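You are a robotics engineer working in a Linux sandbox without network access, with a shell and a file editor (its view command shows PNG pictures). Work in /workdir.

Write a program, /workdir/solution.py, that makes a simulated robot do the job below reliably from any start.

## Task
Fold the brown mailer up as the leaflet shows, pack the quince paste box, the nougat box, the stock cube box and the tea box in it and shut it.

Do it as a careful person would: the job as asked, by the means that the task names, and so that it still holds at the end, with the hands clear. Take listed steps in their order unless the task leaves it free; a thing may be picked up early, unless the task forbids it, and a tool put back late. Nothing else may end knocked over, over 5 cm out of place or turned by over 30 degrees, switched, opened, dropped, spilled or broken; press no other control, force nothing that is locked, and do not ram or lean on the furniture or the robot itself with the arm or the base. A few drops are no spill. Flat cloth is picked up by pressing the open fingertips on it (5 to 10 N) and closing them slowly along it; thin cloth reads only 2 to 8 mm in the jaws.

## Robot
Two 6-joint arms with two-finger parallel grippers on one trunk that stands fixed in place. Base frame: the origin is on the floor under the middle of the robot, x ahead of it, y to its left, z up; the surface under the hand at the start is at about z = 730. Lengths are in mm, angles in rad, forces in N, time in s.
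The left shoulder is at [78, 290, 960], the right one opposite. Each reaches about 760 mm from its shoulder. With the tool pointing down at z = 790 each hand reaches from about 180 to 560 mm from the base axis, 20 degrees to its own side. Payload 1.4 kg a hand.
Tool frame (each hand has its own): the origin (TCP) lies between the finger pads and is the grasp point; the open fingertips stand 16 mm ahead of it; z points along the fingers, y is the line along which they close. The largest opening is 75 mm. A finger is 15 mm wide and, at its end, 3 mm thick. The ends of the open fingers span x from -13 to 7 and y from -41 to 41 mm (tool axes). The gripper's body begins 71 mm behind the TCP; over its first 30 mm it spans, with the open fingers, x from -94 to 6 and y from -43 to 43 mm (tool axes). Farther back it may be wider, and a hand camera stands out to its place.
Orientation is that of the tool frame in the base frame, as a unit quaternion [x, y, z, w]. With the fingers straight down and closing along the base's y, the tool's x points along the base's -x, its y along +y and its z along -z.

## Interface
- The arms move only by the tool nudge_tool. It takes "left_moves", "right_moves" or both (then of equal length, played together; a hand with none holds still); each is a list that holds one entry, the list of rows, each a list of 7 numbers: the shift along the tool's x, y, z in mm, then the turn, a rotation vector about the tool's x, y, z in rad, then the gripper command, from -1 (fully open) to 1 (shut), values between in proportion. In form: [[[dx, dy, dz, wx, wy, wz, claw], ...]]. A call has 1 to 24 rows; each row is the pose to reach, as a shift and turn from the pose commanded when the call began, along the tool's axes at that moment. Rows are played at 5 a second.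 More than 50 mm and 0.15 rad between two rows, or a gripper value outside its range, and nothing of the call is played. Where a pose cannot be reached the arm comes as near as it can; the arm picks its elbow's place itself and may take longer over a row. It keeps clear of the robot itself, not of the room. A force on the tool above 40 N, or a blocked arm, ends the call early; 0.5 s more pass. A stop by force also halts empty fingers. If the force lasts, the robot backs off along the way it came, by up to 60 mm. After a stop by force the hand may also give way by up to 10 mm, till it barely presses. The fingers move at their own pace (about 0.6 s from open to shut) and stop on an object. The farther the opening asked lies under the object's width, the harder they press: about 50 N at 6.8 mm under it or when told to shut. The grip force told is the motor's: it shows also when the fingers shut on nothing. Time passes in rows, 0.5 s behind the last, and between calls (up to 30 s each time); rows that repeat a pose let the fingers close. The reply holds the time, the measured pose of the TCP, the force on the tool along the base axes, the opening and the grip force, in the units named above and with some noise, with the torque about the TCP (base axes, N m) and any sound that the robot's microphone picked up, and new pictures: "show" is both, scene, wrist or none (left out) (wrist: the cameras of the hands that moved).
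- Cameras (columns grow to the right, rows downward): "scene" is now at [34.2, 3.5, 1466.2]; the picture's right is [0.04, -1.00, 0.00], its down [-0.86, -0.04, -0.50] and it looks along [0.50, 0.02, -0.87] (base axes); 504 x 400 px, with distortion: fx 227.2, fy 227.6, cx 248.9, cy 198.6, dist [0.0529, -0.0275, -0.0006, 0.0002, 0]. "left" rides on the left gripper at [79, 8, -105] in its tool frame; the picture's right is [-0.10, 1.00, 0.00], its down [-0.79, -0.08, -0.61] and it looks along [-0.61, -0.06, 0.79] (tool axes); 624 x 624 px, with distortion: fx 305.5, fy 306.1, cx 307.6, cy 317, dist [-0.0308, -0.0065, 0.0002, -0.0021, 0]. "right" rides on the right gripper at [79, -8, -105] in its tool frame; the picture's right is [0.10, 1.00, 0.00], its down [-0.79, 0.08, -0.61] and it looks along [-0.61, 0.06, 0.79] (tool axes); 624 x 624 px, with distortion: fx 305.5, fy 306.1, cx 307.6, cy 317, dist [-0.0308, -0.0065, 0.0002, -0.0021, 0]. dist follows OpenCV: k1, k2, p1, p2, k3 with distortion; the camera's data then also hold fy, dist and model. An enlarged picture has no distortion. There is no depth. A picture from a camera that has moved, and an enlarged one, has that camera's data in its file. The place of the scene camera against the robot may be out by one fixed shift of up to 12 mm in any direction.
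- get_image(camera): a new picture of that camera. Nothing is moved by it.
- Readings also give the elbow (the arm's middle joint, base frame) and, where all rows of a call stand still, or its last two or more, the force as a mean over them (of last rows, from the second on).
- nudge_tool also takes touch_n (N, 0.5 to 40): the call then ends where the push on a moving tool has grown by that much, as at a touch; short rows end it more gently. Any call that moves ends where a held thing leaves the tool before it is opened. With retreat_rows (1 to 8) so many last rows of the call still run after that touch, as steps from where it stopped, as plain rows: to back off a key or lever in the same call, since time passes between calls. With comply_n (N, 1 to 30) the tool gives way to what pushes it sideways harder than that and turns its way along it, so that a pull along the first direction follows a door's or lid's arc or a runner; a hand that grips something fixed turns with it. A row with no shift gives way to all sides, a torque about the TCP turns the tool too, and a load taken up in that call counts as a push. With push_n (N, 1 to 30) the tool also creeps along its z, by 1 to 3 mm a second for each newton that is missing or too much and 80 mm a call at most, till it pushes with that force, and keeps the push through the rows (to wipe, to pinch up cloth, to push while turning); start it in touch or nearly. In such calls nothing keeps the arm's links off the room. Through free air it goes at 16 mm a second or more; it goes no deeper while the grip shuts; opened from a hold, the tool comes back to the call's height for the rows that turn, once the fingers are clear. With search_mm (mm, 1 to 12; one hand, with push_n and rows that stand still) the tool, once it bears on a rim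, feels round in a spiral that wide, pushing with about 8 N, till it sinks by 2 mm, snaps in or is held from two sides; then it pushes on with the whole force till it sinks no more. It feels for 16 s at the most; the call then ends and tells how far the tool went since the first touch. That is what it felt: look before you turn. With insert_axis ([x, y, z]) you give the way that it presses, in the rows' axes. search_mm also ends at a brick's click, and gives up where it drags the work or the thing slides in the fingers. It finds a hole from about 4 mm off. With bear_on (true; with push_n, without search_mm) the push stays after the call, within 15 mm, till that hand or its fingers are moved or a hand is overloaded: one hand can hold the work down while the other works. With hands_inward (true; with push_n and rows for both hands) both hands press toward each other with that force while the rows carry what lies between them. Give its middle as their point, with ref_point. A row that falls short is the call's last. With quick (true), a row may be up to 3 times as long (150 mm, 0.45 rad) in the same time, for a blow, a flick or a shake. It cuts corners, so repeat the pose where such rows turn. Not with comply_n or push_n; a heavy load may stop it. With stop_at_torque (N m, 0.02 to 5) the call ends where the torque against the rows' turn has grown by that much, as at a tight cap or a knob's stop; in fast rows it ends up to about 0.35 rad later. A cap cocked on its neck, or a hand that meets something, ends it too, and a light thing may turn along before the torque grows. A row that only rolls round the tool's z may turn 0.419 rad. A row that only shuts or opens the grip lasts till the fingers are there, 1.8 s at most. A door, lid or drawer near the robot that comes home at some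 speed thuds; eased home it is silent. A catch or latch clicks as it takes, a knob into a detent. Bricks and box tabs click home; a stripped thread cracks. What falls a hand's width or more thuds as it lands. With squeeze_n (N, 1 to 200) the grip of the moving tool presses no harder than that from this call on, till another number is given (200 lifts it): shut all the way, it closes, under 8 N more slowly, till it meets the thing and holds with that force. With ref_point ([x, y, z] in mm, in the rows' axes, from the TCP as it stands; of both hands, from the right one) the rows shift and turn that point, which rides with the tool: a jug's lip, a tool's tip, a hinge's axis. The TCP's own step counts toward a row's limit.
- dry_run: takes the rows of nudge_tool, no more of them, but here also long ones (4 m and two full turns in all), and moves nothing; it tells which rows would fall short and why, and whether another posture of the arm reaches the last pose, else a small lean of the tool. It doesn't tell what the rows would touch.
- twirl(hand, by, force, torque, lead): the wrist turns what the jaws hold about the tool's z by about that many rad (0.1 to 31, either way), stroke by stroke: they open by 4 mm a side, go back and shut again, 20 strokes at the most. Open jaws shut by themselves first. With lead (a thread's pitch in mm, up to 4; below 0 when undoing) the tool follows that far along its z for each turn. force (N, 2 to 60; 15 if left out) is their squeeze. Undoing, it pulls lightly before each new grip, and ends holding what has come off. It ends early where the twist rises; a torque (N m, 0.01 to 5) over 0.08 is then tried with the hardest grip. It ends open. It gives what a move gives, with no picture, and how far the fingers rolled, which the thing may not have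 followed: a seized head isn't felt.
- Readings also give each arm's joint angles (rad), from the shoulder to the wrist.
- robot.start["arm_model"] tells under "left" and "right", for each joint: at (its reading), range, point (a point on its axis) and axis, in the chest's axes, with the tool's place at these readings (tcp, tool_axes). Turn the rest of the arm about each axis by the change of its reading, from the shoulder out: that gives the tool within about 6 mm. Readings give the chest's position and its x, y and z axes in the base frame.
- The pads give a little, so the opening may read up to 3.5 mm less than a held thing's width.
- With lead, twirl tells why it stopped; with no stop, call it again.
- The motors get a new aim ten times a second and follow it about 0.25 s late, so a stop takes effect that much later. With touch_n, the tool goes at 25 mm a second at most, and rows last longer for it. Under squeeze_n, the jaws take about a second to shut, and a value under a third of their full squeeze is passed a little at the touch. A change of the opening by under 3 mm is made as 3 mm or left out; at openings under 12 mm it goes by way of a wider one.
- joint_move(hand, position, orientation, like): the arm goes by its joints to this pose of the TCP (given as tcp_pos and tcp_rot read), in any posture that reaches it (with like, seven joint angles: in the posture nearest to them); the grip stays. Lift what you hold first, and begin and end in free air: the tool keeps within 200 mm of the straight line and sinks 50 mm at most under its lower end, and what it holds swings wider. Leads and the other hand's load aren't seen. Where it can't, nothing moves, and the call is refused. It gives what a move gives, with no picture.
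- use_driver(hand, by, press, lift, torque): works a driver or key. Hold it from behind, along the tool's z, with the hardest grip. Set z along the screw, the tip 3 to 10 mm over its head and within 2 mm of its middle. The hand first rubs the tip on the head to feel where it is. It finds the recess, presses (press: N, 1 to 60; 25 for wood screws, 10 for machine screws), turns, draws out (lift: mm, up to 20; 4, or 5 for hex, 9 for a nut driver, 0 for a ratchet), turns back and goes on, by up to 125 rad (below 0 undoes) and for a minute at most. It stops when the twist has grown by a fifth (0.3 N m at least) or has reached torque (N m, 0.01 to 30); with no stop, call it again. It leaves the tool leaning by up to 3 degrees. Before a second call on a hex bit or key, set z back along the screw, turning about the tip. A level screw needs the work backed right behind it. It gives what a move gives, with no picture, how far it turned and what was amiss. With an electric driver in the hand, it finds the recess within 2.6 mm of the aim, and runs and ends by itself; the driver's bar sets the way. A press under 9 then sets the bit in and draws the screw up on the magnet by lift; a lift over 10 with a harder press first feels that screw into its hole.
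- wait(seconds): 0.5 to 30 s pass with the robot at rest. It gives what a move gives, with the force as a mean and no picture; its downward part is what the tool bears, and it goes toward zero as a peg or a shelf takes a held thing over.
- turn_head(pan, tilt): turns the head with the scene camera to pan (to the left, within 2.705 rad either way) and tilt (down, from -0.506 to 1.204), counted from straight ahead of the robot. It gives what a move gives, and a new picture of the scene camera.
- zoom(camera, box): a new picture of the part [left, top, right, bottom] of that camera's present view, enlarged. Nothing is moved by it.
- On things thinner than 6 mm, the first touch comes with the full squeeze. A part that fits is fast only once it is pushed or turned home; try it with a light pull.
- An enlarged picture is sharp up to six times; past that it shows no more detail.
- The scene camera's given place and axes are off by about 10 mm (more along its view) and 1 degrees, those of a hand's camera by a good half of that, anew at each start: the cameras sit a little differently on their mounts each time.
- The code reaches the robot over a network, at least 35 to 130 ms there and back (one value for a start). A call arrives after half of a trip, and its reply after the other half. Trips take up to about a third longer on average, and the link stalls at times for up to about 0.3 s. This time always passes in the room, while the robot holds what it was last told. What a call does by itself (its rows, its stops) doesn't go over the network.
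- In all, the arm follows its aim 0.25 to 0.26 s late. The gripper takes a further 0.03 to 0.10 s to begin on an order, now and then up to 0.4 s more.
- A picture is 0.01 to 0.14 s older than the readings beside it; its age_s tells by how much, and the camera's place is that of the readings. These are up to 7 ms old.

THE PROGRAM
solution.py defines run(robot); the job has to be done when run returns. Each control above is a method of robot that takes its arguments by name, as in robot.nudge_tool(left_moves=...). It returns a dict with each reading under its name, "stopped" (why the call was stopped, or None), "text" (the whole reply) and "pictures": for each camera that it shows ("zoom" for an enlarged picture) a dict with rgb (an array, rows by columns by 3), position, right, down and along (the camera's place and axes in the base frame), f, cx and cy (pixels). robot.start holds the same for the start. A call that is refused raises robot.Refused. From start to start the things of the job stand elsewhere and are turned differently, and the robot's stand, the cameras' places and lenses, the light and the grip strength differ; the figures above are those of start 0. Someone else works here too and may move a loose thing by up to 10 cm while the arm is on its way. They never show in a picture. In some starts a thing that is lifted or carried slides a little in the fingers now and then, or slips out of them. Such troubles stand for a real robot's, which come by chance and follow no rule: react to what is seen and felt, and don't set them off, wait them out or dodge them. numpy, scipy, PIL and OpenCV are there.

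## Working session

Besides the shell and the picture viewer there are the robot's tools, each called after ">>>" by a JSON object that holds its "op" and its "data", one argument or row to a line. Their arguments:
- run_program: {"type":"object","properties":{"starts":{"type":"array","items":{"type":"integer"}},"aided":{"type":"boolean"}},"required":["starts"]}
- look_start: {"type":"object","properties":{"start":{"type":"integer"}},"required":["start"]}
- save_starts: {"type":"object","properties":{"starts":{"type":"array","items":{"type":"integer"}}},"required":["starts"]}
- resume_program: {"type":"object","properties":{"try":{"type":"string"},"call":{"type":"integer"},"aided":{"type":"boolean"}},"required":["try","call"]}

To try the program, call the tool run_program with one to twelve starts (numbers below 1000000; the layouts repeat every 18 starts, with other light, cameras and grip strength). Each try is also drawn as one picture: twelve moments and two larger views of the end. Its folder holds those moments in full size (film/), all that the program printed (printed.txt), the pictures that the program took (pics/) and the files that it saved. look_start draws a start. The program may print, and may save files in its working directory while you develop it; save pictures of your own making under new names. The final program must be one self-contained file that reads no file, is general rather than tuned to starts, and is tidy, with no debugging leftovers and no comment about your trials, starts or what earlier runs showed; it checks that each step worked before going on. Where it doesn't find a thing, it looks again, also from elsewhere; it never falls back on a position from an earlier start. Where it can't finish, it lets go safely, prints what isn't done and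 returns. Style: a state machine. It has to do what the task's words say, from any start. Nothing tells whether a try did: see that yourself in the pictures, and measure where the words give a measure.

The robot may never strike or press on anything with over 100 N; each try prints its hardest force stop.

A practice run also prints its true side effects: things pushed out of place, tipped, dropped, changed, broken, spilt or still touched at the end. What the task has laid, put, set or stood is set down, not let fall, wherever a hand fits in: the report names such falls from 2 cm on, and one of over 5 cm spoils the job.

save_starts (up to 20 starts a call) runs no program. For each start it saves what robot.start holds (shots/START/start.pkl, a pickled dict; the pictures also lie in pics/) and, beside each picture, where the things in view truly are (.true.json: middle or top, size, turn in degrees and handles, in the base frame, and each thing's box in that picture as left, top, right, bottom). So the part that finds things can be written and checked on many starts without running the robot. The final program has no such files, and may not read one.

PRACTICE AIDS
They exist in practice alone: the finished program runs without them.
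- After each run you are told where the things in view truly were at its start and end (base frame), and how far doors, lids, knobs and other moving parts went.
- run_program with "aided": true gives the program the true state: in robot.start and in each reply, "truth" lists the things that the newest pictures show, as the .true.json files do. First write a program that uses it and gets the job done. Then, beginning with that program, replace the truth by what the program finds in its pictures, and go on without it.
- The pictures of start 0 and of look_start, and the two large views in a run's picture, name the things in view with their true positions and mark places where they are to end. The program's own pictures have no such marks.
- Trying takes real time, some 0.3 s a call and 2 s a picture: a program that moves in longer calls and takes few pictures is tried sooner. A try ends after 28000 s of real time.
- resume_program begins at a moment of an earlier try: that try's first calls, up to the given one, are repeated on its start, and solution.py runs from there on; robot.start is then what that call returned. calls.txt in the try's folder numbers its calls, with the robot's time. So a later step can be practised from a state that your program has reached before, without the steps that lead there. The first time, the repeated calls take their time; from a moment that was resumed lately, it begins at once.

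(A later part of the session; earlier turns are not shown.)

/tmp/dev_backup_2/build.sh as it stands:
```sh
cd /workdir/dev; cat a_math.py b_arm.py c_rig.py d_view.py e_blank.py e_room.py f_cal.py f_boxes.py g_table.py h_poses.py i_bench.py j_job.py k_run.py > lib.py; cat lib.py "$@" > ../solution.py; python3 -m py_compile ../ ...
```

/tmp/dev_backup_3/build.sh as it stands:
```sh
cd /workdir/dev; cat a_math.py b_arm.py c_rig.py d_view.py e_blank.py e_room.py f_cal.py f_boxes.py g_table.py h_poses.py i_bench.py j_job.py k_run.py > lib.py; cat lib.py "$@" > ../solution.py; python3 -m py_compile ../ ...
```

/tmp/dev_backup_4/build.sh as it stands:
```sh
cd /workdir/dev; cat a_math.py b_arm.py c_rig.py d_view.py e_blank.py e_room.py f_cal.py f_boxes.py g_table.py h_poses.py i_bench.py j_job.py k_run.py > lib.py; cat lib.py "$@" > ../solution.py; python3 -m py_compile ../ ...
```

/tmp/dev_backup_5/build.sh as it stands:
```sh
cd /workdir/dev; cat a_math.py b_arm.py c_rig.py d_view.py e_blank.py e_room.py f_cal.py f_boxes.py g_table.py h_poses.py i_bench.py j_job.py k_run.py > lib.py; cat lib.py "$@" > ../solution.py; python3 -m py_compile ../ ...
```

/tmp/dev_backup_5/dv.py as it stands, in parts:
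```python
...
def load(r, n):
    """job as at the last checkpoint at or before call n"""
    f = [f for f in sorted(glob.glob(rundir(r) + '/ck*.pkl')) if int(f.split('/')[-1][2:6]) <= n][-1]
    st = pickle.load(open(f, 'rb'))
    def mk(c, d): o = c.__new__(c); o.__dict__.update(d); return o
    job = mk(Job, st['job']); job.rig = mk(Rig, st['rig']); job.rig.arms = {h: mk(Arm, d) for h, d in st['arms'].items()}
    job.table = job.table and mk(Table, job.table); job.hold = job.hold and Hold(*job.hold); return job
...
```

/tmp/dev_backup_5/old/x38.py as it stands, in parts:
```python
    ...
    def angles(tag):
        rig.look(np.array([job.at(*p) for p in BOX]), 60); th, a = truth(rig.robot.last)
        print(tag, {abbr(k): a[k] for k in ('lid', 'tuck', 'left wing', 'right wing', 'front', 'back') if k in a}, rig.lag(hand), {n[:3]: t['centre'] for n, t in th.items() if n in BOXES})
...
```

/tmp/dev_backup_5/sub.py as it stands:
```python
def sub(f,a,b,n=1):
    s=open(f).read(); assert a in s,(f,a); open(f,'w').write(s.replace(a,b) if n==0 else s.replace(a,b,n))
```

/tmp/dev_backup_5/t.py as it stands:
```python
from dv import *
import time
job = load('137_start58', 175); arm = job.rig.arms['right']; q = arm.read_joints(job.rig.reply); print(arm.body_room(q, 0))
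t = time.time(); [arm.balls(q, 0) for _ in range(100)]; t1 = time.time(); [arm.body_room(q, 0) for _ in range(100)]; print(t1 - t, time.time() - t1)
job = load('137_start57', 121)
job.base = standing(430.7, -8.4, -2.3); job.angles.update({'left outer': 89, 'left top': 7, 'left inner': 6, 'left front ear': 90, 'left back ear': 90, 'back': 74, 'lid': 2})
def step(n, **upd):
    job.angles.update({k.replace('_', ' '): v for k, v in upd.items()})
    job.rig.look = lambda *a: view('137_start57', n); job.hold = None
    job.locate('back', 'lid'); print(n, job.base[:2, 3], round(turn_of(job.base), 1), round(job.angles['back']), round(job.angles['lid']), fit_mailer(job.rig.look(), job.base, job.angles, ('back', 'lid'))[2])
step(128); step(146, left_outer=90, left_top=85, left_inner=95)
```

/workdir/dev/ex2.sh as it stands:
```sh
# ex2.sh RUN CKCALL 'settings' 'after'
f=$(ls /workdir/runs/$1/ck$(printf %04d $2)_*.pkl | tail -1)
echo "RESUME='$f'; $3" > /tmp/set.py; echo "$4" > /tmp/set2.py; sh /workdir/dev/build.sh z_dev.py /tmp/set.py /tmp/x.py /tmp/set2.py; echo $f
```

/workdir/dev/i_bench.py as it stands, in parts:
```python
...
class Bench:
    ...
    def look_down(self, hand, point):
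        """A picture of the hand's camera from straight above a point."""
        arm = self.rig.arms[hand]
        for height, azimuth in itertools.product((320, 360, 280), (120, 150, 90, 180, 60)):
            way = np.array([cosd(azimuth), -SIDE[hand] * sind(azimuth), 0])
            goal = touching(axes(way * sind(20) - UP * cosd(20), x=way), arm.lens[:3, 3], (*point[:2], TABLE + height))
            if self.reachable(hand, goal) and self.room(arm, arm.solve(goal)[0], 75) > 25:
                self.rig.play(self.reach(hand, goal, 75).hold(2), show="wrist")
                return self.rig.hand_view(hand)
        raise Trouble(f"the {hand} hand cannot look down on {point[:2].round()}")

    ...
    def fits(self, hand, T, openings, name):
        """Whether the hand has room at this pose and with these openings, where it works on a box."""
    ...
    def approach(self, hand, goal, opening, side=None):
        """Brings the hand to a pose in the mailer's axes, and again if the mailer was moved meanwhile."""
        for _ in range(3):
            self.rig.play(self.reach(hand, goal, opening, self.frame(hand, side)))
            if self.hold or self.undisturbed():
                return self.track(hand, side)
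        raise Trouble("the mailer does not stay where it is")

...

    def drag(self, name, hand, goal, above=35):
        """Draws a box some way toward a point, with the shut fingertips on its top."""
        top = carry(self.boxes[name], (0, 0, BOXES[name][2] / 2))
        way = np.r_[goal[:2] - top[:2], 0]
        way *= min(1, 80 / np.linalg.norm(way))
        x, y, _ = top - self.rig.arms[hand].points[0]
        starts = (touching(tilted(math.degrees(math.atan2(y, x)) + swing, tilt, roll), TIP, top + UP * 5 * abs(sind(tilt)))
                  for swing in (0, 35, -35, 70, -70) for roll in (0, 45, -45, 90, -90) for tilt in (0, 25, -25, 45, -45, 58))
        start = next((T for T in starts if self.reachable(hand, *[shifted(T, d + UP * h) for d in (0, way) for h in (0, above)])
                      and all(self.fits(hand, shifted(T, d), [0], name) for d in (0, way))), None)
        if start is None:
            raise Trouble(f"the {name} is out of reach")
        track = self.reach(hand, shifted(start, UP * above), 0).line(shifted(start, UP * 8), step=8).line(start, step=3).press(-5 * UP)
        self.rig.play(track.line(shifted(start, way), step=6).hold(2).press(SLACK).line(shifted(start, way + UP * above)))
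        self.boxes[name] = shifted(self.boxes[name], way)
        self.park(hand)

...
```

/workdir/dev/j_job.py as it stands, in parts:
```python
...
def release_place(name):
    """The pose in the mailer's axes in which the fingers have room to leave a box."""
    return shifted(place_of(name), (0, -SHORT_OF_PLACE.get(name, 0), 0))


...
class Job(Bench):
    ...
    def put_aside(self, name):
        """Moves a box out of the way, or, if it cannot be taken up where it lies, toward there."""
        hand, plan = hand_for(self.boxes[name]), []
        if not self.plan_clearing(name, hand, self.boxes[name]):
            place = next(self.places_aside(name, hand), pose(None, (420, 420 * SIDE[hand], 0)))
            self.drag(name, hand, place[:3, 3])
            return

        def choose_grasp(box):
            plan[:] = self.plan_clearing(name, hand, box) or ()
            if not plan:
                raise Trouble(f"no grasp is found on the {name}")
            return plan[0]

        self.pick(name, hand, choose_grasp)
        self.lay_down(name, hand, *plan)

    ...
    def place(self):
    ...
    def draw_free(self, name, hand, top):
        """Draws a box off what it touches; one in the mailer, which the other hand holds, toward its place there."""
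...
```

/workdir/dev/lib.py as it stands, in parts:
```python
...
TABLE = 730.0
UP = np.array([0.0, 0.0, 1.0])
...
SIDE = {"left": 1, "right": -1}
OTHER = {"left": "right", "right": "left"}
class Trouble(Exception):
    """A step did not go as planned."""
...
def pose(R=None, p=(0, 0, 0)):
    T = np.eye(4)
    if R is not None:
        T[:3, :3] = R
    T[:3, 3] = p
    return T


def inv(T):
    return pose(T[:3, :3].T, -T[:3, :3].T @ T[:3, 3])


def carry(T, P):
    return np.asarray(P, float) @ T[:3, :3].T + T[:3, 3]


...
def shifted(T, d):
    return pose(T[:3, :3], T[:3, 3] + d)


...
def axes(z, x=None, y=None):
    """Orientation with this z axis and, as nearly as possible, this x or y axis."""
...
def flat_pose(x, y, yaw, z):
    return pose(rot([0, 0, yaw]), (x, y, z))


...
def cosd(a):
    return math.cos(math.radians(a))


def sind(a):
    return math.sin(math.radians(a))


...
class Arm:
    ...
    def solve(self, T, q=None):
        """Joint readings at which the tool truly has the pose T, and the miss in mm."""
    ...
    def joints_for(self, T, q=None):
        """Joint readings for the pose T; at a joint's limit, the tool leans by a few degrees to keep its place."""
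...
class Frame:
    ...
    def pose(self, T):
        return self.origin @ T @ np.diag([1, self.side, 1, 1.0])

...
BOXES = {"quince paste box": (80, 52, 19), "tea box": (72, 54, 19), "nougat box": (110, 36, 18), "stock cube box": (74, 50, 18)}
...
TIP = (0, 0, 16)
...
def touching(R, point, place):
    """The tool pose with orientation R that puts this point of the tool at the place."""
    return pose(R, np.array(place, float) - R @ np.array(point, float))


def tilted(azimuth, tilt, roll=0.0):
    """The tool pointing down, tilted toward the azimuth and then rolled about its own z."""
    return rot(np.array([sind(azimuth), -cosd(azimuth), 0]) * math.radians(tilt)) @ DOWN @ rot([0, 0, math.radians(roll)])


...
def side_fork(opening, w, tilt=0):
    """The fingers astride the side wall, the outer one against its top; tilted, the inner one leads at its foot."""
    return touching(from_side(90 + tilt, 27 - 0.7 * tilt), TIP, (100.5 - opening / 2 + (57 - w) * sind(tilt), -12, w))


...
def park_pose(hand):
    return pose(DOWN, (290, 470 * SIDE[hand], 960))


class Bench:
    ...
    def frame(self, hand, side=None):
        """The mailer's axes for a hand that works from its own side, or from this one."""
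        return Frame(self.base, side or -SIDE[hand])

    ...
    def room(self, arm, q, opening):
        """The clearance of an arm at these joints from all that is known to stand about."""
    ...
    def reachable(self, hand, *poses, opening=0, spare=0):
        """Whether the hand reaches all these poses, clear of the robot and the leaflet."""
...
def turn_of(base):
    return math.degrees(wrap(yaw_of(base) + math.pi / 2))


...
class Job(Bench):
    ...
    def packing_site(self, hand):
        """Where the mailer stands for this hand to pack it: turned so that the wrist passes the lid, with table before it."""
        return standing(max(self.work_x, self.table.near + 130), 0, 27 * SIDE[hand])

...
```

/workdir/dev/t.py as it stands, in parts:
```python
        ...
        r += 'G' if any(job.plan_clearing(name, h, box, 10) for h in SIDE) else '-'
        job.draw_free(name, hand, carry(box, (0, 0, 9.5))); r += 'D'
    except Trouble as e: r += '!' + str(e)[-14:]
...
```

```bash
cd /workdir/dev; sed -n 421,820p j_job.py; cat k_run.py
```

```text
    def see_side(self):
        """Finds the shape of the side wall in work; gives the angle of its outer wall."""
        names = [self.side_hand() + name for name in SIDE_PANELS]
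        self.recognise([dict(zip(names, shape)) for shape in SIDE_SHAPES], names[0], "back", "lid")
        return self.angles[names[0]]

    def lock_side(self):
        """Presses on the double wall, each time nearer to its inner edge, till the fingertips feel that edge."""
        rig, hand, way, heights = self.rig, self.side_hand(), np.array([-0.1, 0.15, -1]), []
        self.approach(hand, side_top(96, 80), 0)
        for u in (96, 93, 90, 87, 84, 105, 102, 99):
            rig.play(self.track(hand).line(side_top(u, 72)).hold(3))
            rig.correct(hand, 0.8)
            rig.play(self.track(hand).line(side_top(u, 68)).hold(2).line(side_top(u, 60), step=3, force=6 * way).hold(2))
            track, height = self.track(hand), rig.lag(hand)[2]
            on_top = height > max(heights, default=-5) - 2
            if on_top:
                track.press(14 * way, 2).hold(1).press(22 * way, 2).hold(3)
                heights.append(height)
            rig.play(track.press(SLACK).line(side_top(u, 80)))
            if (heights and not on_top) or rig.lag(hand)[2] < -12:
                break
        self.park(hand)
        if self.see_side() < 80 or not (heights and rig.clicks > 1 or self.failures["lock_side"]):
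            raise Trouble(f"the {hand} side wall is not locked")
        self.angles.update({hand + " outer": 90, hand + " top": 89, hand + " inner": 91, "back": 88})
        self.locked.append(hand)
        if len(self.locked) == 2:
            self.bring(self.packing_site("left"))
        self.let_go(87)
        self.locate("back", "lid")
        return "ears" if len(self.locked) < 2 else "pack"

    # ---- packing

    def packing_site(self, hand):
        """Where the mailer stands for this hand to pack it: turned so that the wrist passes the lid, with table before it."""
        return standing(max(self.work_x, self.table.near + 130), 0, 27 * SIDE[hand])

    def push_back(self, hand, tool):
        """With the front finger, pushes the box just laid in back against the back wall."""
        def finger(v, roll):
            R = rot(U * math.radians(roll)) @ (inv(self.base) @ tool)[:3, :3]
            return touching(R, (7, -np.sign(R[1, 1]) * 27.5, 16), (0, v, 28))

        track = self.track(hand, 1).line(finger(-35, 13), step=5)
        for v in range(-30, 13, 6):
            track.line(finger(v, np.interp(v, (-35, 0), (13, 25))))
        self.rig.play(track.hold(2).line(finger(-2, 25), step=5).line(shifted(finger(-2, 25), (0, -20, 70)), step=12))

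    def next_box(self):
        return next((name for name in PLACES if name not in self.packed), None)

    def pack(self):
        rig, name = self.rig, self.next_box()
        if name is None:
            return "wings"
        self.locate("lid")
        self.find_box(name)
        hand, w = hand_for(self.boxes[name]), PLACES[name][2]
        if self.packing_grasp(name, hand, self.boxes[name], 2) is None:
            self.put_aside(name)
            return "pack"
        distance, angle = gap(self.base, self.packing_site(hand))
        if (w and angle > 0.12) or distance > 30:
            self.take_hold(hand)
            self.bring(self.packing_site(hand))
            self.let_go(89)
            self.locate("lid")

        def choose_grasp(box):
            grasp = self.packing_grasp(name, hand, box)
            if grasp is None:
                raise Trouble(f"no grasp is found on the {name}")
            return grasp

        self.lay_in(name, hand, self.pick(name, hand, choose_grasp))
        self.locate("lid")
        if box_shown(rig.look(corners(self.base, self.angles)), name, self.base @ self.packed[name]) < 0.5:
            del self.packed[name]
            raise Trouble(f"the {name} does not lie in its place")
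        self.in_work = None
        return "pack"

    def lay_in(self, name, hand, grasp):
        """Lays the carried box into the mailer and parks the hand."""
        rig, w = self.rig, PLACES[name][2]
        tail, place = -SIDE[hand] * U if w else slope(0), release_place(name)
        tool = min((place @ flat_pose(0, 0, turn, 0) @ grasp for turn in (0, math.pi)), key=lambda T: T[:3, 2] @ tail)
        for _ in range(3):
            rig.play(self.reach(hand, shifted(self.base @ tool, UP * (72 - w)), rig.arms[hand].opening).hold(1), carrying=True)
            self.check_grip(hand, name)
            if self.undisturbed():
                break
        tool = self.base @ tool
        rig.play(rig.track(hand).line(shifted(tool, UP * (72 - w)), step=8), carrying=True)
        self.set_down(hand, tool, np.array(WAY_IN[name == "nougat box"]) @ self.base[:3, :3].T)
        rig.play(rig.track(hand).hold(3, BOXES[name][1] + 5))
        if name in SHORT_OF_PLACE:
            self.push_back(hand, tool)
        else:
            rig.play(rig.track(hand).line(shifted(tool, UP * (75 - w)), step=12))
        self.packed[name] = place_of(name)
        self.park(hand)

    def off_others(self, name, point):
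        """The shortest way to a point from another box on the table or from within the mailer's walls."""
        u, v, _ = carry(inv(self.base), point)
        ways = [(point - box[:3, 3]) * (1, 1, 0) for other, box in self.boxes.items() if other != name]
        ways += [self.base[:3, :2] @ (u - np.clip(u, -95, 95), v - np.clip(v, -56.5, 56.5))] if self.locked else []
        return min(ways, key=np.linalg.norm)

    def may_stay(self, name, box):
        """Whether a box that has fallen into the mailer leaves room for the other boxes, the wings and the tuck."""
        box, place = inv(self.base) @ box, place_of(name)
        distance, angle = gap(like(box, place), place)
        u, v, w = box_balls(name, box)[:, :3].T
        last = len(self.packed) == len(PLACES) - 1
        return (distance < 8 and angle < 0.15) or (last and np.abs(u).max() < 70 and -38 < v.min() < 20 and w.max() < 36)

    def rescue(self):
        """Finds a box that has slipped from the fingers; takes it aside, or draws it to where it lies flat and free."""
        rig, name, sequel = self.rig, self.in_work, "pack" if self.locked else "clear"
        near, (_, width, height) = spot_box(rig.look(TABLE_TOP), name), BOXES[name]
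        if near is None:
            near = carry(self.base, (0, 0, 0)) if self.locked else self.taken_at[:3, 3]
        elif np.linalg.norm(self.off_others(name, near)) > 80 and fit_box(rig.look(near, 75), name, near) is not None:
            self.in_work = None
            return sequel
        self.boxes.pop(name, None)
        u, v, _ = carry(inv(self.base), near)
        inside = not self.off_others(name, near).any()
        hands = list(SIDE)[::1 if (u < 0 if inside else near[1] > 0) else -1]
        views = [self.look_down(hands[0], carry(self.base, (u + step, min(v, 15) if inside else v, 0))) for step in (-40, 40)]
        self.park(hands[0])
        top = spot_top(views, name, near)
        if top is None:
            self.find_box(name)
            self.in_work = None
            return sequel
        layers = round((top[2] - height - TABLE - 1) / 19)
        box = fit_box(views[0], name, np.r_[top[:2], TABLE + 1 + 19 * layers])
        self.boxes[name] = pose(None, top - UP * height / 2) if box is None else box
        for hand in hands if box is not None and self.failures["rescue"] % 2 == 0 else ():
            plan = self.plan_clearing(name, hand, box, 10)
            if plan:
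                rig.play(self.reach(hand, shifted(box @ plan[0], UP * 60), width + 12).hold(2))
                self.take_up(name, hand, plan[0])
                self.lay_down(name, hand, *plan)
                return sequel
        if box is not None and self.locked and self.may_stay(name, box):
            self.packed[name], self.in_work = inv(self.base) @ self.boxes.pop(name), None
            return sequel
        self.draw_free(name, hands[0], top)
        return "rescue"

    def draw_free(self, name, hand, top):
        """Draws a box off what it touches; one in the mailer, which the other hand holds, toward its place there."""
        outward, self.draws = self.off_others(name, top), self.draws + 1
        above = max(35, TABLE + 95 - top[2]) if self.locked else 35
        if outward.any():
            goals = [top + rot(UP * turn * (-1) ** self.draws) @ unit(outward) * 80 for turn in (0.5, -0.5, 1.1, -1.1, 1.5, -1.5)]
            self.drag(name, hand, max(goals, key=lambda goal: min(self.table.within(goal), self.table.before_leaflet(goal), 60)), above)
            return
        rig, holder = self.rig, OTHER[hand]
        track = self.approach(holder, side_fork(11, 85), 32).line(side_fork(11, 46), step=10)
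        rig.play(track.hold(5, 0).press(-5 * UP), squeeze_n=15)
        self.drag(name, hand, carry(self.base, release_place(name)[:3, 3]), above)
        rig.play(self.track(holder).press(SLACK).hold(3, 32).line(side_fork(11, 85)))
        self.park(holder)
        self.locate("lid")

    # ---- shutting

    def twist_wing(self, hand, first):
        """Pinches a wing and turns it about its crease, as a push on the flat wing would bend the lid instead."""
        self.rig.play(self.approach(hand, wing_pinch(first, 72), 36).line(wing_pinch(first), step=12).hold(1).hold(4, 0))
        self.check_pinch(hand, "wing")
        track = self.track(hand)
        for angle in (*np.linspace(first + 6, 70, 10), 70, 58, 46, 35):
            track.line(wing_pinch(angle), force=np.r_[SLACK, -140 * UP * (len(track.rows) < 12)])
        self.rig.play(track.hold(3, 30).line(wing_pinch(35, 72)))
        self.angles[hand + " wing"] = 33

    def wings(self):
        """Folds a wing, and presses it nearly flat on the lid so that it springs back to a right angle."""
        rig, hand = self.rig, next((hand for hand in SIDE if self.angles.get(hand + " wing", 0) < 82), None)
        if hand is None:
            return "tuck"
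        self.take_hold(OTHER[hand])
        name, site = hand + " wing", standing(self.work_x - 12, 0, 0)
        if gap(self.base, site)[0] > 12 or gap(self.base, site)[1] > 0.06:
            self.bring(site)
        rig.play(self.holding(89, 10, 250).hold(1))
        self.locate("lid")
        if self.angles.get(name, 0) < 30:
            self.twist_wing(hand, self.angles.get(name, 0))
        first = self.angles[name]
        track = self.approach(hand, wing_pose(first, off=18, r=72), 50).line(wing_pose(first, off=18), step=15)
        for angle in np.linspace(first, 120, 8):
            push = min(3.6, (angle - first) / 8)
            track.line(wing_pose(angle, give=2 * push * cosd(angle)), force=push * wing_push(angle), step=8)
        for angle, opening, push in ((130, 38, 3), (142, 28, 2), (152, 20, 1), (159, 15, 0)):
            track.line(wing_pose(angle, opening, 1.5), opening=opening, force=push * wing_push(110), step=5).hold(1)
        rig.play(track.hold(3))
        track = self.track(hand).line(wing_pose(130, 42), opening=42, step=8).line(wing_pose(90, 58, 9), opening=58, step=10)
        rig.play(track.hold(1).line(shifted(wing_pose(90, 58, 9), (60, 0, 25))))
        self.angles[name] = 88
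        self.park(hand)
        self.let_go(89)
        self.see_wing(name)
        if self.angles[name] < 82:
            raise Trouble(f"the {name} is not folded")
        return "wings"

    def see_wing(self, name):
        self.recognise([{name: angle} for angle in (0, 30, 60, 88)], "lid", name)

    def tuck(self):
        rig, hand = self.rig, "right"
        rig.play(self.approach(hand, tuck_pinch(0, 75), 40).line(tuck_pinch(0), step=12).hold(1).hold(4, 0))
        self.check_pinch(hand, "tuck flap")
        track = self.track(hand).press(tuck_load(0, 0, 4), 2)
        for tuck in range(8, 89, 8):
            track.line(tuck_pinch(tuck), force=tuck_load(tuck, min(220, tuck * 20), 4, min(2.2, tuck / 10)))
        track.hold(2)
        for tuck in (76, 65, 54, 44):
            track.line(tuck_pinch(tuck), force=tuck_load(tuck, (tuck - 44) * 5, (tuck - 44) / 11))
        rig.play(track.hold(3, 40).line(tuck_pinch(44, 75)))
        self.angles["tuck"] = 43
        return "crease"

    def cornering(self, track, corner, steps):
        """Leads a track through these steps of a way to take the corner between the tuck and the lid."""
        for step in steps:
            T, opening, load = corner(*step)
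            track.line(T, opening=opening, step=5, force=load)
        return track

    def crease(self):
        """Folds the tuck farther, till its corner with the lid is cradled between the fingertips."""
        start, opening, _ = corner_press(0, 43, 44, 8, 8)
        track = self.approach("right", shifted(start, UP * 20), opening).line(start, step=10)
        self.cornering(track, corner_press, [(1, 45, 44, 8), (6, 50, 44, 8), (11, 56, 44, 8), (14, 62, 44, 8), (16, 68, 44, 8), (17, 74, 43, 7),
                                             (17, 80, 42, 6), (17, 86, 41, 4), (16, 92, 40), (15, 98, 39), (14, 104, 38), (13, 110, 37),
                                             (12, 118, 36), (12, 126, 35)])
        self.rig.play(self.cornering(track, corner_cradle, [(12, 132), (15, 132), (19, 132)]).hold(1))
        self.angles["lid"] = 19
        return "shut"

    def see_lid(self):
        """From above, the lid hardly changes the mailer's outline: a hand's camera looks at it from the side."""
        self.rig.play(self.reach("right", LID_VIEW, 75, self.frame("right")).hold(2), show="wrist")
        view = self.rig.hand_view("right")
        self.park("right")
        base, self.angles, _ = best_fit(view, [(self.base, {**self.angles, **shape}) for shape in LID_SHAPES], ("lid", "tuck"))
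        self.angles["lid"] = min(self.angles["lid"], 90)
        return self.angles["lid"], self.angles["tuck"]

    def catch_lid(self):
        """Cradles the corner again, with the tuck creased already; the other hand keeps the mailer from sliding back."""
        self.lid_rest = lid = self.angles["lid"] = self.angles["lid"] - 2
        tuck = min(self.angles["tuck"], 95)
        if lid > 20 and self.reachable("left", self.frame("left").pose(back_stop(76, 5))):
            track = self.approach("left", back_stop(85, 45), 0).line(back_stop(76, 12), step=12).line(back_stop(66, 10), step=3)
            self.rig.play(track.hold(1).line(back_stop(66, 4), step=2).press(-8 * UP).hold(1))
        steps = [(lid, angle, np.clip((angle - tuck) / (132 - tuck), 0, 1), np.interp(lid + angle, (105, 135), (12, 0)), lid)
                 for angle in np.linspace(tuck - 15, 132, 12)]
        start, opening, _ = corner_cradle(*steps[0])
        track = self.approach("right", shifted(start, UP * 35), opening).line(start, step=8)
        self.rig.play(self.cornering(track, corner_cradle, steps).hold(1))
        return "shut"

    def shut(self):
        """Brings the tuck's end in behind the front wall, lets it spring against that and swings the finger away from it."""
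        rig, hand, cradle = self.rig, "right", functools.partial(corner_cradle, rest=self.lid_rest)
        swing = [((lid - 3.5, 132), (lid, 132)) for lid in np.arange(67, self.angles["lid"] + 3, -7)[::-1]]
        self.angles.update(lid=40, tuck=85)
        if rig.lag(hand)[2] < -10:
            raise Trouble("the lid has slipped from the fingers")
        for steps in (*swing, ((69, 127, 0.8), (70, 122, 0.6)), ((70, 116, 0.5), (70, 110, 0.4))):
            rig.correct(hand)
            rig.play(self.cornering(self.track(hand), cradle, steps).hold(1))
        rig.correct(hand)
        track = self.cornering(self.track(hand), cradle, ((70, 104, 0.3), (70, 98, 0)))
        for lid, pitch in ((72, 68), (75, 82), (79, 95)):
            track.line(lid_press(lid, pitch), opening=55, step=4, force=-4 * UP).hold(2)
        return self.press_down(track)

    def press_lid(self):
        """Comes down on a lid that is nearly shut."""
        start = lid_press(self.angles["lid"], 100)
        return self.press_down(self.approach("right", shifted(start, UP * 35), 55).line(start, step=6))

    def press_down(self, track):
        rig, shut = self.rig, lid_press(90, 100)
        rig.play(track.line(lid_press(84, 100), step=4, force=-6 * UP).hold(2).line(shut, step=4, force=-8 * UP).hold(5))
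        rig.play(self.track("right").press(SLACK).line(shifted(shut, UP * 15), step=4).line(shifted(shut, UP * 110)),
                 self.track("left").press(SLACK))
        self.angles.update(lid=60, tuck=90)
        self.free("left")
        if self.see_lid()[0] < 84:
            raise Trouble("the lid does not stay shut")
        return "done"

    # ---- after a step has failed

    def stop_work(self, keep_hold=False):
        """Takes the force off both hands and frees them, the one that holds the front wall last."""
        rig = self.rig
        rig.rest(0.5)
        rig.anchor(*SIDE)
        rig.take_over()
        holder = self.hold.hand if self.hold else self.first or "left"
        self.free(OTHER[holder])
        if not (keep_hold and self.hold and self.pinches(holder)):
            self.free(holder)

    def recover(self):
        """Frees the hands, sees what shape the mailer has and gives the state to go on from."""
        stage = STATES.index(self.failed)
        self.stop_work(keep_hold=STATES.index("prop") <= stage <= STATES.index("lock_side") and not self.failures["recover"])
        if self.failed in ("clear", "pack", "rescue"):
            self.locate(*self.loose)
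            return "rescue" if self.in_work else "pack" if self.locked else "clear"
        if stage <= STATES.index("place"):
            if self.failed != "survey":
                self.locate()
            return self.failed
        if stage <= STATES.index("prop"):
            return self.recover_walls()
        if stage <= STATES.index("lock_side"):
            return self.recover_side()
        if self.failed == "wings":
            for hand in SIDE:
                self.see_wing(hand + " wing")
            return "wings"
        return self.recover_lid()

    def recover_walls(self):
        leg = self.second + " back ear"
        if not self.hold:
            shapes = ((0, 0, 0), (20, 0, 0), (45, 0, 0), (65, 0, 0), (65, 0, 62), (0, 35, 62), (-2, 67, 62))
            self.recognise([dict(zip(("base", "back", "front", leg), (*shape, 0))) for shape in shapes], "base", "back")
            if self.angles["back"] > 67:
                self.angles[leg] = -70
                return "ears"
            if self.angles["front"]:
                self.angles["back"] += self.angles["base"]
                self.take_hold(self.first, (self.side, 0))
        if self.hold:
            self.locate("back", "lid")
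            return "prop" if self.angles["back"] > 52 else self.tip_back()
        if self.angles["base"] < 3:
            self.angles = {}
            return "clear"
        self.angles["back"] = 0
        if self.angles["base"] > 12 and not self.at_site():
            self.pinch_base()
            self.slide(self.first, [self.site], 0)
            self.free(self.first)
            self.locate("base")
        return "lift"

    def tip_back(self):
        """Lays a back wall that has sunk down on the table again, to crease it anew."""
        self.bring(self.site)
        tilt, track = max(self.angles["back"], 20), self.track(self.first, self.side)
        for share in np.linspace(0.2, 1, 5):
            track.line(front_grip(89 + share * (tilt - 27), 0, 24, share * tilt), step=12)
        self.rig.play(track.hold(1))
        self.angles = {"base": tilt, "front": 62}
        self.locate("base")
        return "lift"

    def recover_side(self):
        if len(self.locked) == 2:
            if self.hold:
                self.let_go(87)
            self.locate("back", "lid")
            return "pack"
        outer = self.see_side()
        if outer < 15:
            if self.hold:
                self.let_go(87 if self.locked else 62)
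            return "ears"
        if not self.hold:
            self.take_hold(OTHER[self.side_hand()])
        self.rig.play(self.holding(88, 13, 200).hold(1))
        self.locate(*self.loose)
        return "catch_side" if outer < 80 else "lock_side"

    def recover_lid(self):
        self.recognise(LID_SHAPES)
        lid, tuck = self.see_lid()
        if lid < 20 and tuck < 55:
            return "tuck" if tuck < 28 else "crease"
        return "catch_lid" if lid < 67 else "press_lid"


# ---------------------------------------------------------------- the state machine

PATIENCE = 4                                        # how often a state may fail


def work(job, state):
    visits = Counter()
    while state != "done":
        visits[state] += 1
        try:
            if visits[state] > 20:
                raise Trouble("the step does not come to an end")
            state = getattr(job, state)()
        except (Trouble, job.rig.robot.Refused, ValueError) as trouble:
            print(f"{state}: {trouble}")
            job.failures[state] += 1
            job.failed = job.failed if state == "recover" else state
            if job.failures[state] > PATIENCE:
                return give_up(job)
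            state = "recover"
    print("The mailer is folded, packed and shut.")


def give_up(job):
    for _ in range(2):
        try:
            job.stop_work()
            break
        except (Trouble, job.rig.robot.Refused, ValueError) as trouble:
            print(f"letting go: {trouble}")
    print(f"Not done: the step '{job.failed}' and those after it.")


def run(robot):
    work(Job(robot), "survey")
```

```bash
cd /workdir/dev; cat > t2.py <<'EOF'
from dv import *
for run, n, name in (('175_start215', 259, 'quince paste box'), ('170_start215', 293, 'nougat box')):
  job = load(run, n); rig = job.rig
  if name[0] == 'n': job.base = job.packing_site('right')
  print(job.base[:3,3].round(), turn_of(job.base), {k: round(v) for k, v in job.angles.items()})
  for u, v in itertools.product((-100, -22, 70, 100), (-28, 15)):
    hand = 'left' if u < 0 else 'right'; arm = rig.arms[hand]; point = carry(job.base, (u, v, 0)); res = []
    for height, azimuth, tilt in itertools.product((280, 320, 360), (60, 90, 120, 150, 180, 210), (0, 20, 37)):
        way = np.array([cosd(azimuth), -SIDE[hand] * sind(azimuth), 0])
        goal = touching(axes(way * sind(tilt) - UP * cosd(tilt), x=way), arm.lens[:3, 3], (*point[:2], TABLE + height))
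        if job.reachable(hand, goal): res.append((round(job.room(arm, arm.solve(goal)[0], 75)), height, azimuth, tilt))
    print(u, v, len(res), sorted(res)[::-1][:6])
EOF
python3 t2.py; cat f_boxes.py
```

```text
[424.  -3. 731.] 26.65659172632119 {'front': 87, 'back': 89, 'lid': 1, 'right back ear': 90, 'base': 0, 'left back ear': 90, 'left front ear': 90, 'left outer': 90, 'left top': 89, 'left inner': 91, 'right front ear': 90, 'right outer': 90, 'right top': 89, 'right inner': 91}
-100 -28 22 [(77, 360, 90, 0), (62, 320, 90, 0), (45, 360, 90, 20), (44, 360, 120, 0), (35, 360, 90, 37), (33, 320, 90, 20)]
-100 15 18 [(81, 360, 90, 0), (67, 320, 90, 0), (46, 320, 120, 0), (38, 280, 120, 0), (36, 280, 90, 0), (35, 360, 90, 20)]
-22 -28 8 [(24, 360, 120, 20), (12, 360, 120, 37), (-3, 320, 120, 20), (-4, 280, 120, 0), (-5, 320, 120, 0), (-14, 280, 120, 20)]
-22 15 8 [(11, 360, 90, 20), (4, 320, 90, 20), (2, 320, 120, 20), (2, 280, 120, 0), (1, 280, 120, 20), (1, 280, 90, 20)]
70 -28 14 [(114, 360, 90, 0), (96, 320, 90, 0), (79, 280, 90, 0), (67, 360, 90, 20), (60, 320, 90, 20), (48, 280, 90, 20)]
70 15 8 [(70, 320, 90, 0), (43, 280, 90, 0), (42, 360, 90, 20), (32, 320, 90, 20), (8, 360, 90, 37), (7, 280, 90, 20)]
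100 -28 12 [(126, 360, 90, 0), (108, 320, 90, 0), (93, 280, 90, 0), (87, 360, 90, 20), (66, 320, 90, 20), (53, 280, 90, 20)]
100 15 8 [(86, 320, 90, 0), (69, 360, 90, 20), (65, 280, 90, 0), (41, 320, 90, 20), (32, 360, 90, 37), (24, 320, 90, 37)]
[425.   0. 731.] -27.0 {'front': 87, 'back': 89, 'lid': 1, 'right back ear': 90, 'base': 0, 'left back ear': 90, 'left front ear': 90, 'left outer': 90, 'left top': 89, 'left inner': 91, 'right front ear': 90, 'right outer': 90, 'right top': 89, 'right inner': 91}
-100 -28 11 [(113, 320, 90, 0), (95, 280, 90, 0), (91, 360, 90, 20), (74, 320, 90, 20), (58, 280, 90, 20), (57, 280, 120, 0)]
-100 15 8 [(89, 320, 90, 0), (70, 360, 90, 20), (65, 280, 90, 0), (49, 320, 90, 20), (35, 360, 90, 37), (24, 320, 90, 37)]
-22 -28 10 [(59, 360, 90, 20), (54, 320, 90, 20), (51, 280, 90, 20), (37, 320, 120, 0), (28, 360, 120, 37), (27, 280, 120, 0)]
-22 15 2 [(-8, 280, 120, 20), (-13, 280, 120, 37)]
70 -28 18 [(48, 360, 90, 0), (32, 320, 90, 0), (20, 360, 90, 20), (16, 360, 120, 20), (16, 360, 90, 37), (8, 280, 90, 0)]
70 15 16 [(59, 360, 90, 0), (46, 320, 90, 0), (45, 320, 120, 0), (33, 280, 90, 0), (16, 280, 120, 0), (13, 360, 90, 20)]
100 -28 22 [(72, 360, 90, 0), (54, 320, 90, 0), (36, 360, 120, 0), (36, 360, 90, 20), (28, 320, 90, 20), (26, 360, 90, 37)]
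100 15 18 [(81, 360, 90, 0), (64, 320, 90, 0), (49, 320, 120, 0), (38, 280, 90, 0), (33, 280, 150, 0), (32, 280, 120, 0)]


# ---------------------------------------------------------------- the small boxes

BOXES = {"quince paste box": (80, 52, 19), "tea box": (72, 54, 19), "nougat box": (110, 36, 18), "stock cube box": (74, 50, 18)}


def spot_box(view, name):
    """Roughly where a box of that colour lies, or None."""
    x, y = np.arange(100, 900, 4.0), np.arange(-700, 700, 4.0)
    share = cv2.blur(view.from_above(view.likeness(name), x, y, TABLE + 12), (9, 9))
    _, best, _, (j, i) = cv2.minMaxLoc(share)
    return np.array([x[i], y[j], TABLE]) if best > 0.3 else None


def spot_top(views, name, near):
    """The middle of the upper face of a box that may lie anyhow, from two pictures taken side by side above it, or None."""
    x, y, masks = near[0] + np.arange(-110, 110.0), near[1] + np.arange(-110, 110.0), [view.likeness(name) for view in views]
    best = (0.2, None)
    for z in TABLE + np.arange(18, 100, 2):
        plans = [view.from_above(mask, x, y, z) for view, mask in zip(views, masks)]
        a, b = (plan - cv2.GaussianBlur(plan, (0, 0), 4) for plan in plans)
        match, (i, j) = (a * b).sum() / (np.linalg.norm(a) * np.linalg.norm(b) + 1), np.nonzero(plans[0] * plans[1] > 0.5)
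        if match > best[0] and len(i) > 150:
            best = match, np.array([x[i].mean(), y[j].mean(), z])
    return best[1]


def fit_box(view, name, near):
    """The pose of the middle of the box that lies flat on the level of this point, close to it, or None."""
    length, width, height = BOXES[name]
    x, y, top = near[0] + np.arange(-110, 110.0), near[1] + np.arange(-110, 110.0), near[2] + height
    mask = (view.from_above(view.likeness(name), x, y, top) > 0.5).astype("u1")
    mask = cv2.morphologyEx(cv2.morphologyEx(mask, cv2.MORPH_OPEN, np.ones((3, 3))), cv2.MORPH_CLOSE, np.ones((11, 11)))
    outlines = cv2.findContours(mask, cv2.RETR_EXTERNAL, cv2.CHAIN_APPROX_SIMPLE)[0]
    if not outlines:
        return None
    hull = np.concatenate([c for c in outlines if cv2.contourArea(c) > 0.2 * max(map(cv2.contourArea, outlines))] or outlines)
    hull = cv2.convexHull(hull)[:, 0, ::-1] + np.array([x[0], y[0]])
    eye, ways = view.camera[:3, 3], np.array([(cosd(a), sind(a)) for a in range(0, 360, 6)]).T
    shrink = (eye[2] - top) / (eye[2] - near[2])                 # the box's foot shows this much nearer to the camera
    rim = np.array([(1, 1), (1, -1), (-1, -1), (-1, 1)]) * (length / 2 - 2, width / 2 - 2)

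    def misses(x):
        """By how much the box at x reaches farther than the patch of colour, in each direction."""
        lid = rim @ rot([0, 0, x[2]])[:2, :2].T + x[:2]
        return (np.r_[lid, eye[:2] + (lid - eye[:2]) * shrink] @ ways).max(0) + x[3] - (hull @ ways).max(0)

    fits = [least_squares(misses, [*(hull.min(0) + hull.max(0)) / 2, yaw, 1.5], loss="cauchy", x_scale=(1, 1, 0.03, 1), max_nfev=30,
                          bounds=([-np.inf] * 3 + [-1.5], [np.inf] * 3 + [4])) for yaw in np.radians(np.arange(0, 180, 30))]
    best = min(fits, key=lambda fit: fit.cost)
    if np.percentile(np.abs(best.fun), 70) > 2:
        return None
    return flat_pose(*best.x[:3], near[2] + height / 2)


def box_balls(name, box):
    """Balls that stand for a box."""
    length, width, height = BOXES[name]
    points = [(x, y, 0) for x in np.linspace(9 - length / 2, length / 2 - 9, 5) for y in np.linspace(9 - width / 2, width / 2 - 9, 3)]
    return np.c_[carry(box, points), np.full(len(points), height / 2 + 2)]


def box_shown(view, name, box):
    """The share of the box's top that has its colour in the picture, if it has this pose."""
    length, width, height = BOXES[name]
    top = [(x, y, height / 2) for x in np.linspace(-0.4, 0.4, 12) * length for y in np.linspace(-0.4, 0.4, 8) * width]
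    mask = cv2.morphologyEx(view.likeness(name), cv2.MORPH_CLOSE, np.ones((11, 11)))
    return sample(mask, view.project(carry(box, top))).mean()


def like(box, other):
    """Of the two poses of a box that look the same, the one nearer to the other."""
    return box if box[:3, 0] @ other[:3, 0] > 0 else box @ flat_pose(0, 0, math.pi, 0)
```

```bash
cd /workdir/dev; cat > /tmp/e.py <<'EOF'
from sub import sub
sub('i_bench.py', '''        """A picture of the hand's camera from straight above a point."""
        arm = self.rig.arms[hand]
        for height, azimuth in itertools.product((320, 360, 280), (120, 150, 90, 180, 60)):
            way = np.array([cosd(azimuth), -SIDE[hand] * sind(azimuth), 0])
            goal = touching(axes(way * sind(20) - UP * cosd(20), x=way), arm.lens[:3, 3], (*point[:2], TABLE + height))
''', '''        """A picture of the hand's camera from above a point, or from as near to there as the lid allows."""
        arm = self.rig.arms[hand]
        for short, height, azimuth, tilt in itertools.product((0, 25, 50, 80), (320, 360, 280), (120, 90, 150), (20, 0)):
            way = np.array([cosd(azimuth), -SIDE[hand] * sind(azimuth), 0])
            lens = np.r_[point[:2] - short * self.base[:2, 1], TABLE + height]
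            goal = touching(axes(way * sind(tilt) - UP * cosd(tilt), x=way), arm.lens[:3, 3], lens)
''')
EOF
PYTHONPATH=. python3 /tmp/e.py; sh build.sh; time python3 t.py
```

```text
quinc (-62,-28)L-D (-62,0)L-D (-62,22)L-D (-30,-28)LGD (-30,0)LGD (-30,22)LGD (30,-28)LG!s out of reach (30,0)LGD (30,22)LGD (62,-28)L-!s out of reach (62,0)L-!s out of reach (62,22)L-!s out of reach
tea b (-62,-28)L-!s out of reach (-62,0)L-!s out of reach (-62,22)L-!s out of reach (-30,-28)L-!s out of reach (-30,0)LG!s out of reach (-30,22)LG!s out of reach (30,-28)LGD (30,0)LGD (30,22)LGD (62,-28)L-D (62,0)L-D (62,22)L-D
stock (-62,-28)L-D (-62,0)L-D (-62,22)L-D (-30,-28)L-D (-30,0)L-D (-30,22)L-D (30,-28)L-D (30,0)L-D (30,22)L-D (62,-28)L-D (62,0)L-D (62,22)L-D
nouga (-62,-28)L-D (-62,0)LGD (-62,22)L-D (-30,-28)L-D (-30,0)L-D (-30,22)L-D (30,-28)L-D (30,0)L-D (30,22)L-D (62,-28)L-D (62,0)LGD (62,22)L-D
real	2m0.273s
user	1m59.964s
sys	0m0.060s
```

```bash
cd /workdir/dev; cat > /tmp/e.py <<'EOF'
from sub import sub
sub('i_bench.py', '''    def drag(self, name, hand, goal, above=35):
        """Draws a box some way toward a point, with the shut fingertips on its top."""
        top = carry(self.boxes[name], (0, 0, BOXES[name][2] / 2))
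        way = np.r_[goal[:2] - top[:2], 0]
        way *= min(1, 80 / np.linalg.norm(way))
        x, y, _ = top - self.rig.arms[hand].points[0]
        starts = (touching(tilted(math.degrees(math.atan2(y, x)) + swing, tilt, roll), TIP, top + UP * 5 * abs(sind(tilt)))
                  for swing in (0, 35, -35, 70, -70) for roll in (0, 45, -45, 90, -90) for tilt in (0, 25, -25, 45, -45, 58))
        start = next((T for T in starts if self.reachable(hand, *[shifted(T, d + UP * h) for d in (0, way) for h in (0, above)])
                      and all(self.fits(hand, shifted(T, d), [0], name) for d in (0, way))), None)
        if start is None:
            raise Trouble(f"the {name} is out of reach")
        track''', '''    def plan_drag(self, name, hands, goal, above):
        """One of the hands, its pose with the fingertips on the box, and its way from there toward a point."""
        top = carry(self.boxes[name], (0, 0, BOXES[name][2] / 2))
        way = np.r_[goal[:2] - top[:2], 0]
        way *= min(1, 80 / np.linalg.norm(way))
        for swing, hand in itertools.product((0, 35, -35, 70, -70), hands):
            x, y, _ = top - self.rig.arms[hand].points[0]
            for roll, tilt in itertools.product((0, 45, -45, 90, -90), (0, 25, -25, 45, -45, 58)):
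                T = touching(tilted(math.degrees(math.atan2(y, x)) + swing, tilt, roll), TIP, top + UP * 5 * abs(sind(tilt)))
                if all(self.reachable(hand, end, shifted(end, UP * above)) and self.fits(hand, end, [0], name)
                       for end in (T, shifted(T, way))):
                    return hand, T, way
        raise Trouble(f"the {name} is out of reach")

    def drag(self, name, hands, goal, above=35):
        """Draws a box some way toward a point, with the shut fingertips on its top."""
        hand, start, way = self.plan_drag(name, hands, goal, above)
        track''')
sub('j_job.py', "self.drag(name, hand, place[:3, 3])", "self.drag(name, [hand], place[:3, 3])")
sub('j_job.py', "self.draw_free(name, hands[0], top)", "self.draw_free(name, hands, top)")
sub('j_job.py', "def draw_free(self, name, hand, top):", "def draw_free(self, name, hands, top):")
sub('j_job.py', "self.drag(name, hand, max(goals,", "self.drag(name, hands, max(goals,")
sub('j_job.py', '''        rig, holder = self.rig, OTHER[hand]
        track = self.approach(holder, side_fork(11, 85), 32)''', '''        rig, goal = self.rig, carry(self.base, release_place(name)[:3, 3])
        hand = self.plan_drag(name, hands, goal, above)[0]
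        holder = OTHER[hand]
        track = self.approach(holder, side_fork(11, 85), 32)''')
sub('j_job.py', "self.drag(name, hand, carry(self.base, release_place(name)[:3, 3]), above)", "self.drag(name, [hand], goal, above)")
sub('t.py', "job.draw_free(name, hand, carry", "job.draw_free(name, [hand, OTHER[hand]], carry")
EOF
PYTHONPATH=. python3 /tmp/e.py; sh build.sh; time python3 t.py
```

```text
quinc (-62,-28)L-D (-62,0)L-D (-62,22)L-D (-30,-28)LGD (-30,0)LGD (-30,22)LGD (30,-28)LG!s out of reach (30,0)LGD (30,22)LGD (62,-28)L-!s out of reach (62,0)L-!s out of reach (62,22)L-!s out of reach
tea b (-62,-28)L-!s out of reach (-62,0)L-!s out of reach (-62,22)L-!s out of reach (-30,-28)L-!s out of reach (-30,0)LG!s out of reach (-30,22)LG!s out of reach (30,-28)LGD (30,0)LGD (30,22)LGD (62,-28)L-D (62,0)L-D (62,22)L-D
stock (-62,-28)L-D (-62,0)L-D (-62,22)L-D (-30,-28)L-D (-30,0)L-D (-30,22)L-D (30,-28)L-D (30,0)L-D (30,22)L-D (62,-28)L-D (62,0)L-D (62,22)L-D
nouga (-62,-28)L-D (-62,0)LGD (-62,22)L-D (-30,-28)L-D (-30,0)L-D (-30,22)L-D (30,-28)L-D (30,0)L-D (30,22)L-D (62,-28)L-D (62,0)LGD (62,22)L-D
real	1m55.292s
user	1m55.301s
sys	0m0.084s
```

```bash
cd /workdir/dev; cat > t2.py <<'EOF'
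from dv import *
run, n, name, lv = '175_start215', 259, 'quince paste box', 0
for u, v in ((62, 0), (62, -28), (30, -28)):
    job = load(run, n); rig = job.rig
    for h in SIDE: rig.arms[h].q = rig.arms[h].joints_for(park_pose(h))
    box = job.base @ flat_pose(u, v, 0 if lv else 1.57, 10.5 + 19 * lv); job.boxes[name] = box
    top = carry(box, (0, 0, 9.5)); goal = carry(job.base, release_place(name)[:3, 3])
    for hand in SIDE:
        try:
            h, T, way = job.plan_drag(name, [hand], goal, 75); print(u, v, hand, (inv(job.base) @ T)[:3, 2].round(2), way.round())
            o = rig.arms[OTHER[hand]]; q0 = o.q; o.q = o.solve(job.frame(o.hand).pose(side_fork(11, 46)))[0]; o.opening = 11
            try: h, T, way = job.plan_drag(name, [hand], goal, 75); print('    with holder', (inv(job.base) @ T)[:3, 2].round(2))
            except Trouble as e: print('    with holder', e)
            o.q = q0
        except Trouble as e: print(u, v, hand, e)
EOF
python3 t2.py; grep -n "def side_fork" -A8 h_poses.py
```

```text
62 0 left [ 0.66  0.25 -0.71] [-33.  73.   0.]
    with holder the quince paste box is out of reach
62 0 right [-0.06  0.7  -0.71] [-33.  73.   0.]
    with holder the quince paste box is out of reach
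62 -28 left [ 0.4   0.13 -0.91] [-11.  79.   0.]
    with holder the quince paste box is out of reach
62 -28 right [-0.04  0.42 -0.91] [-11.  79.   0.]
    with holder the quince paste box is out of reach
30 -28 left [ 0.4   0.14 -0.91] [ 0. 71.  0.]
    with holder [ 0.41  0.57 -0.71]
30 -28 right [-0.12  0.7  -0.71] [ 0. 71.  0.]
    with holder the quince paste box is out of reach
119:def side_fork(opening, w, tilt=0):
120-    """The fingers astride the side wall, the outer one against its top; tilted, the inner one leads at its foot."""
121-    return touching(from_side(90 + tilt, 27 - 0.7 * tilt), TIP, (100.5 - opening / 2 + (57 - w) * sind(tilt), -12, w))
122-
123-
124-def side_top(u, w):
125-    """The shut fingertips over the double wall."""
126-    return touching(from_side(90, 27), TIP, (u, 0, w))
127-
```

```bash
cd /workdir/dev; cat > /tmp/e.py <<'EOF'
from sub import sub
sub('i_bench.py', '''        way = np.r_[goal[:2] - top[:2], 0]
        way *= min(1, 80 / np.linalg.norm(way))
        for swing, hand in itertools.product((0, 35, -35, 70, -70), hands):
            x, y, _ = top - self.rig.arms[hand].points[0]
''', '''        whole = np.r_[goal[:2] - top[:2], 0]
        for length, swing, hand in itertools.product((80, 40), (0, 35, -35, 70, -70), hands):
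            (x, y, _), way = top - self.rig.arms[hand].points[0], whole * min(1, length / np.linalg.norm(whole))
''')
EOF
PYTHONPATH=. python3 /tmp/e.py; sh build.sh; python3 t2.py; time python3 t.py
```

```text
62 0 left [ 0.66  0.25 -0.71] [-33.  73.   0.]
    with holder the quince paste box is out of reach
62 0 right [-0.06  0.7  -0.71] [-33.  73.   0.]
    with holder [-0.45  0.54 -0.71]
62 -28 left [ 0.4   0.13 -0.91] [-11.  79.   0.]
    with holder the quince paste box is out of reach
62 -28 right [-0.04  0.42 -0.91] [-11.  79.   0.]
    with holder [-0.07  0.7  -0.71]
30 -28 left [ 0.4   0.14 -0.91] [ 0. 71.  0.]
    with holder [ 0.41  0.57 -0.71]
30 -28 right [-0.12  0.7  -0.71] [ 0. 71.  0.]
    with holder [-0.5   0.5  -0.71]
quinc (-62,-28)L-D (-62,0)L-D (-62,22)L-D (-30,-28)LGD (-30,0)LGD (-30,22)LGD (30,-28)LGD (30,0)LGD (30,22)LGD (62,-28)L-D (62,0)L-D (62,22)L-D
tea b (-62,-28)L-D (-62,0)L-D (-62,22)L-D (-30,-28)L-D (-30,0)LGD (-30,22)LGD (30,-28)LGD (30,0)LGD (30,22)LGD (62,-28)L-D (62,0)L-D (62,22)L-D
stock (-62,-28)L-D (-62,0)L-D (-62,22)L-D (-30,-28)L-D (-30,0)L-D (-30,22)L-D (30,-28)L-D (30,0)L-D (30,22)L-D (62,-28)L-D (62,0)L-D (62,22)L-D
nouga (-62,-28)L-D (-62,0)LGD (-62,22)L-D (-30,-28)L-D (-30,0)L-D (-30,22)L-D (30,-28)L-D (30,0)L-D (30,22)L-D (62,-28)L-D (62,0)LGD (62,22)L-D
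real	2m10.398s
user	2m10.142s
sys	0m0.064s
```

```bash
cd /workdir/dev; cat /workdir/runs/175_start215/log.txt | grep -m3 -n "path drop"; cat /tmp/set2.py; sh ex2.sh 170_start215 244 "STOP='wings'" "$(cat /tmp/set2.py)"
```

```text
9:path drop at [-59.1 -22.2  95.3] [378.7  40.2 826.7] row 15 of 17
DROP[:]=['lay_in', lambda u,v,w,p: abs(u)<60]
/workdir/runs/170_start215/ck0244_pack.pkl
```

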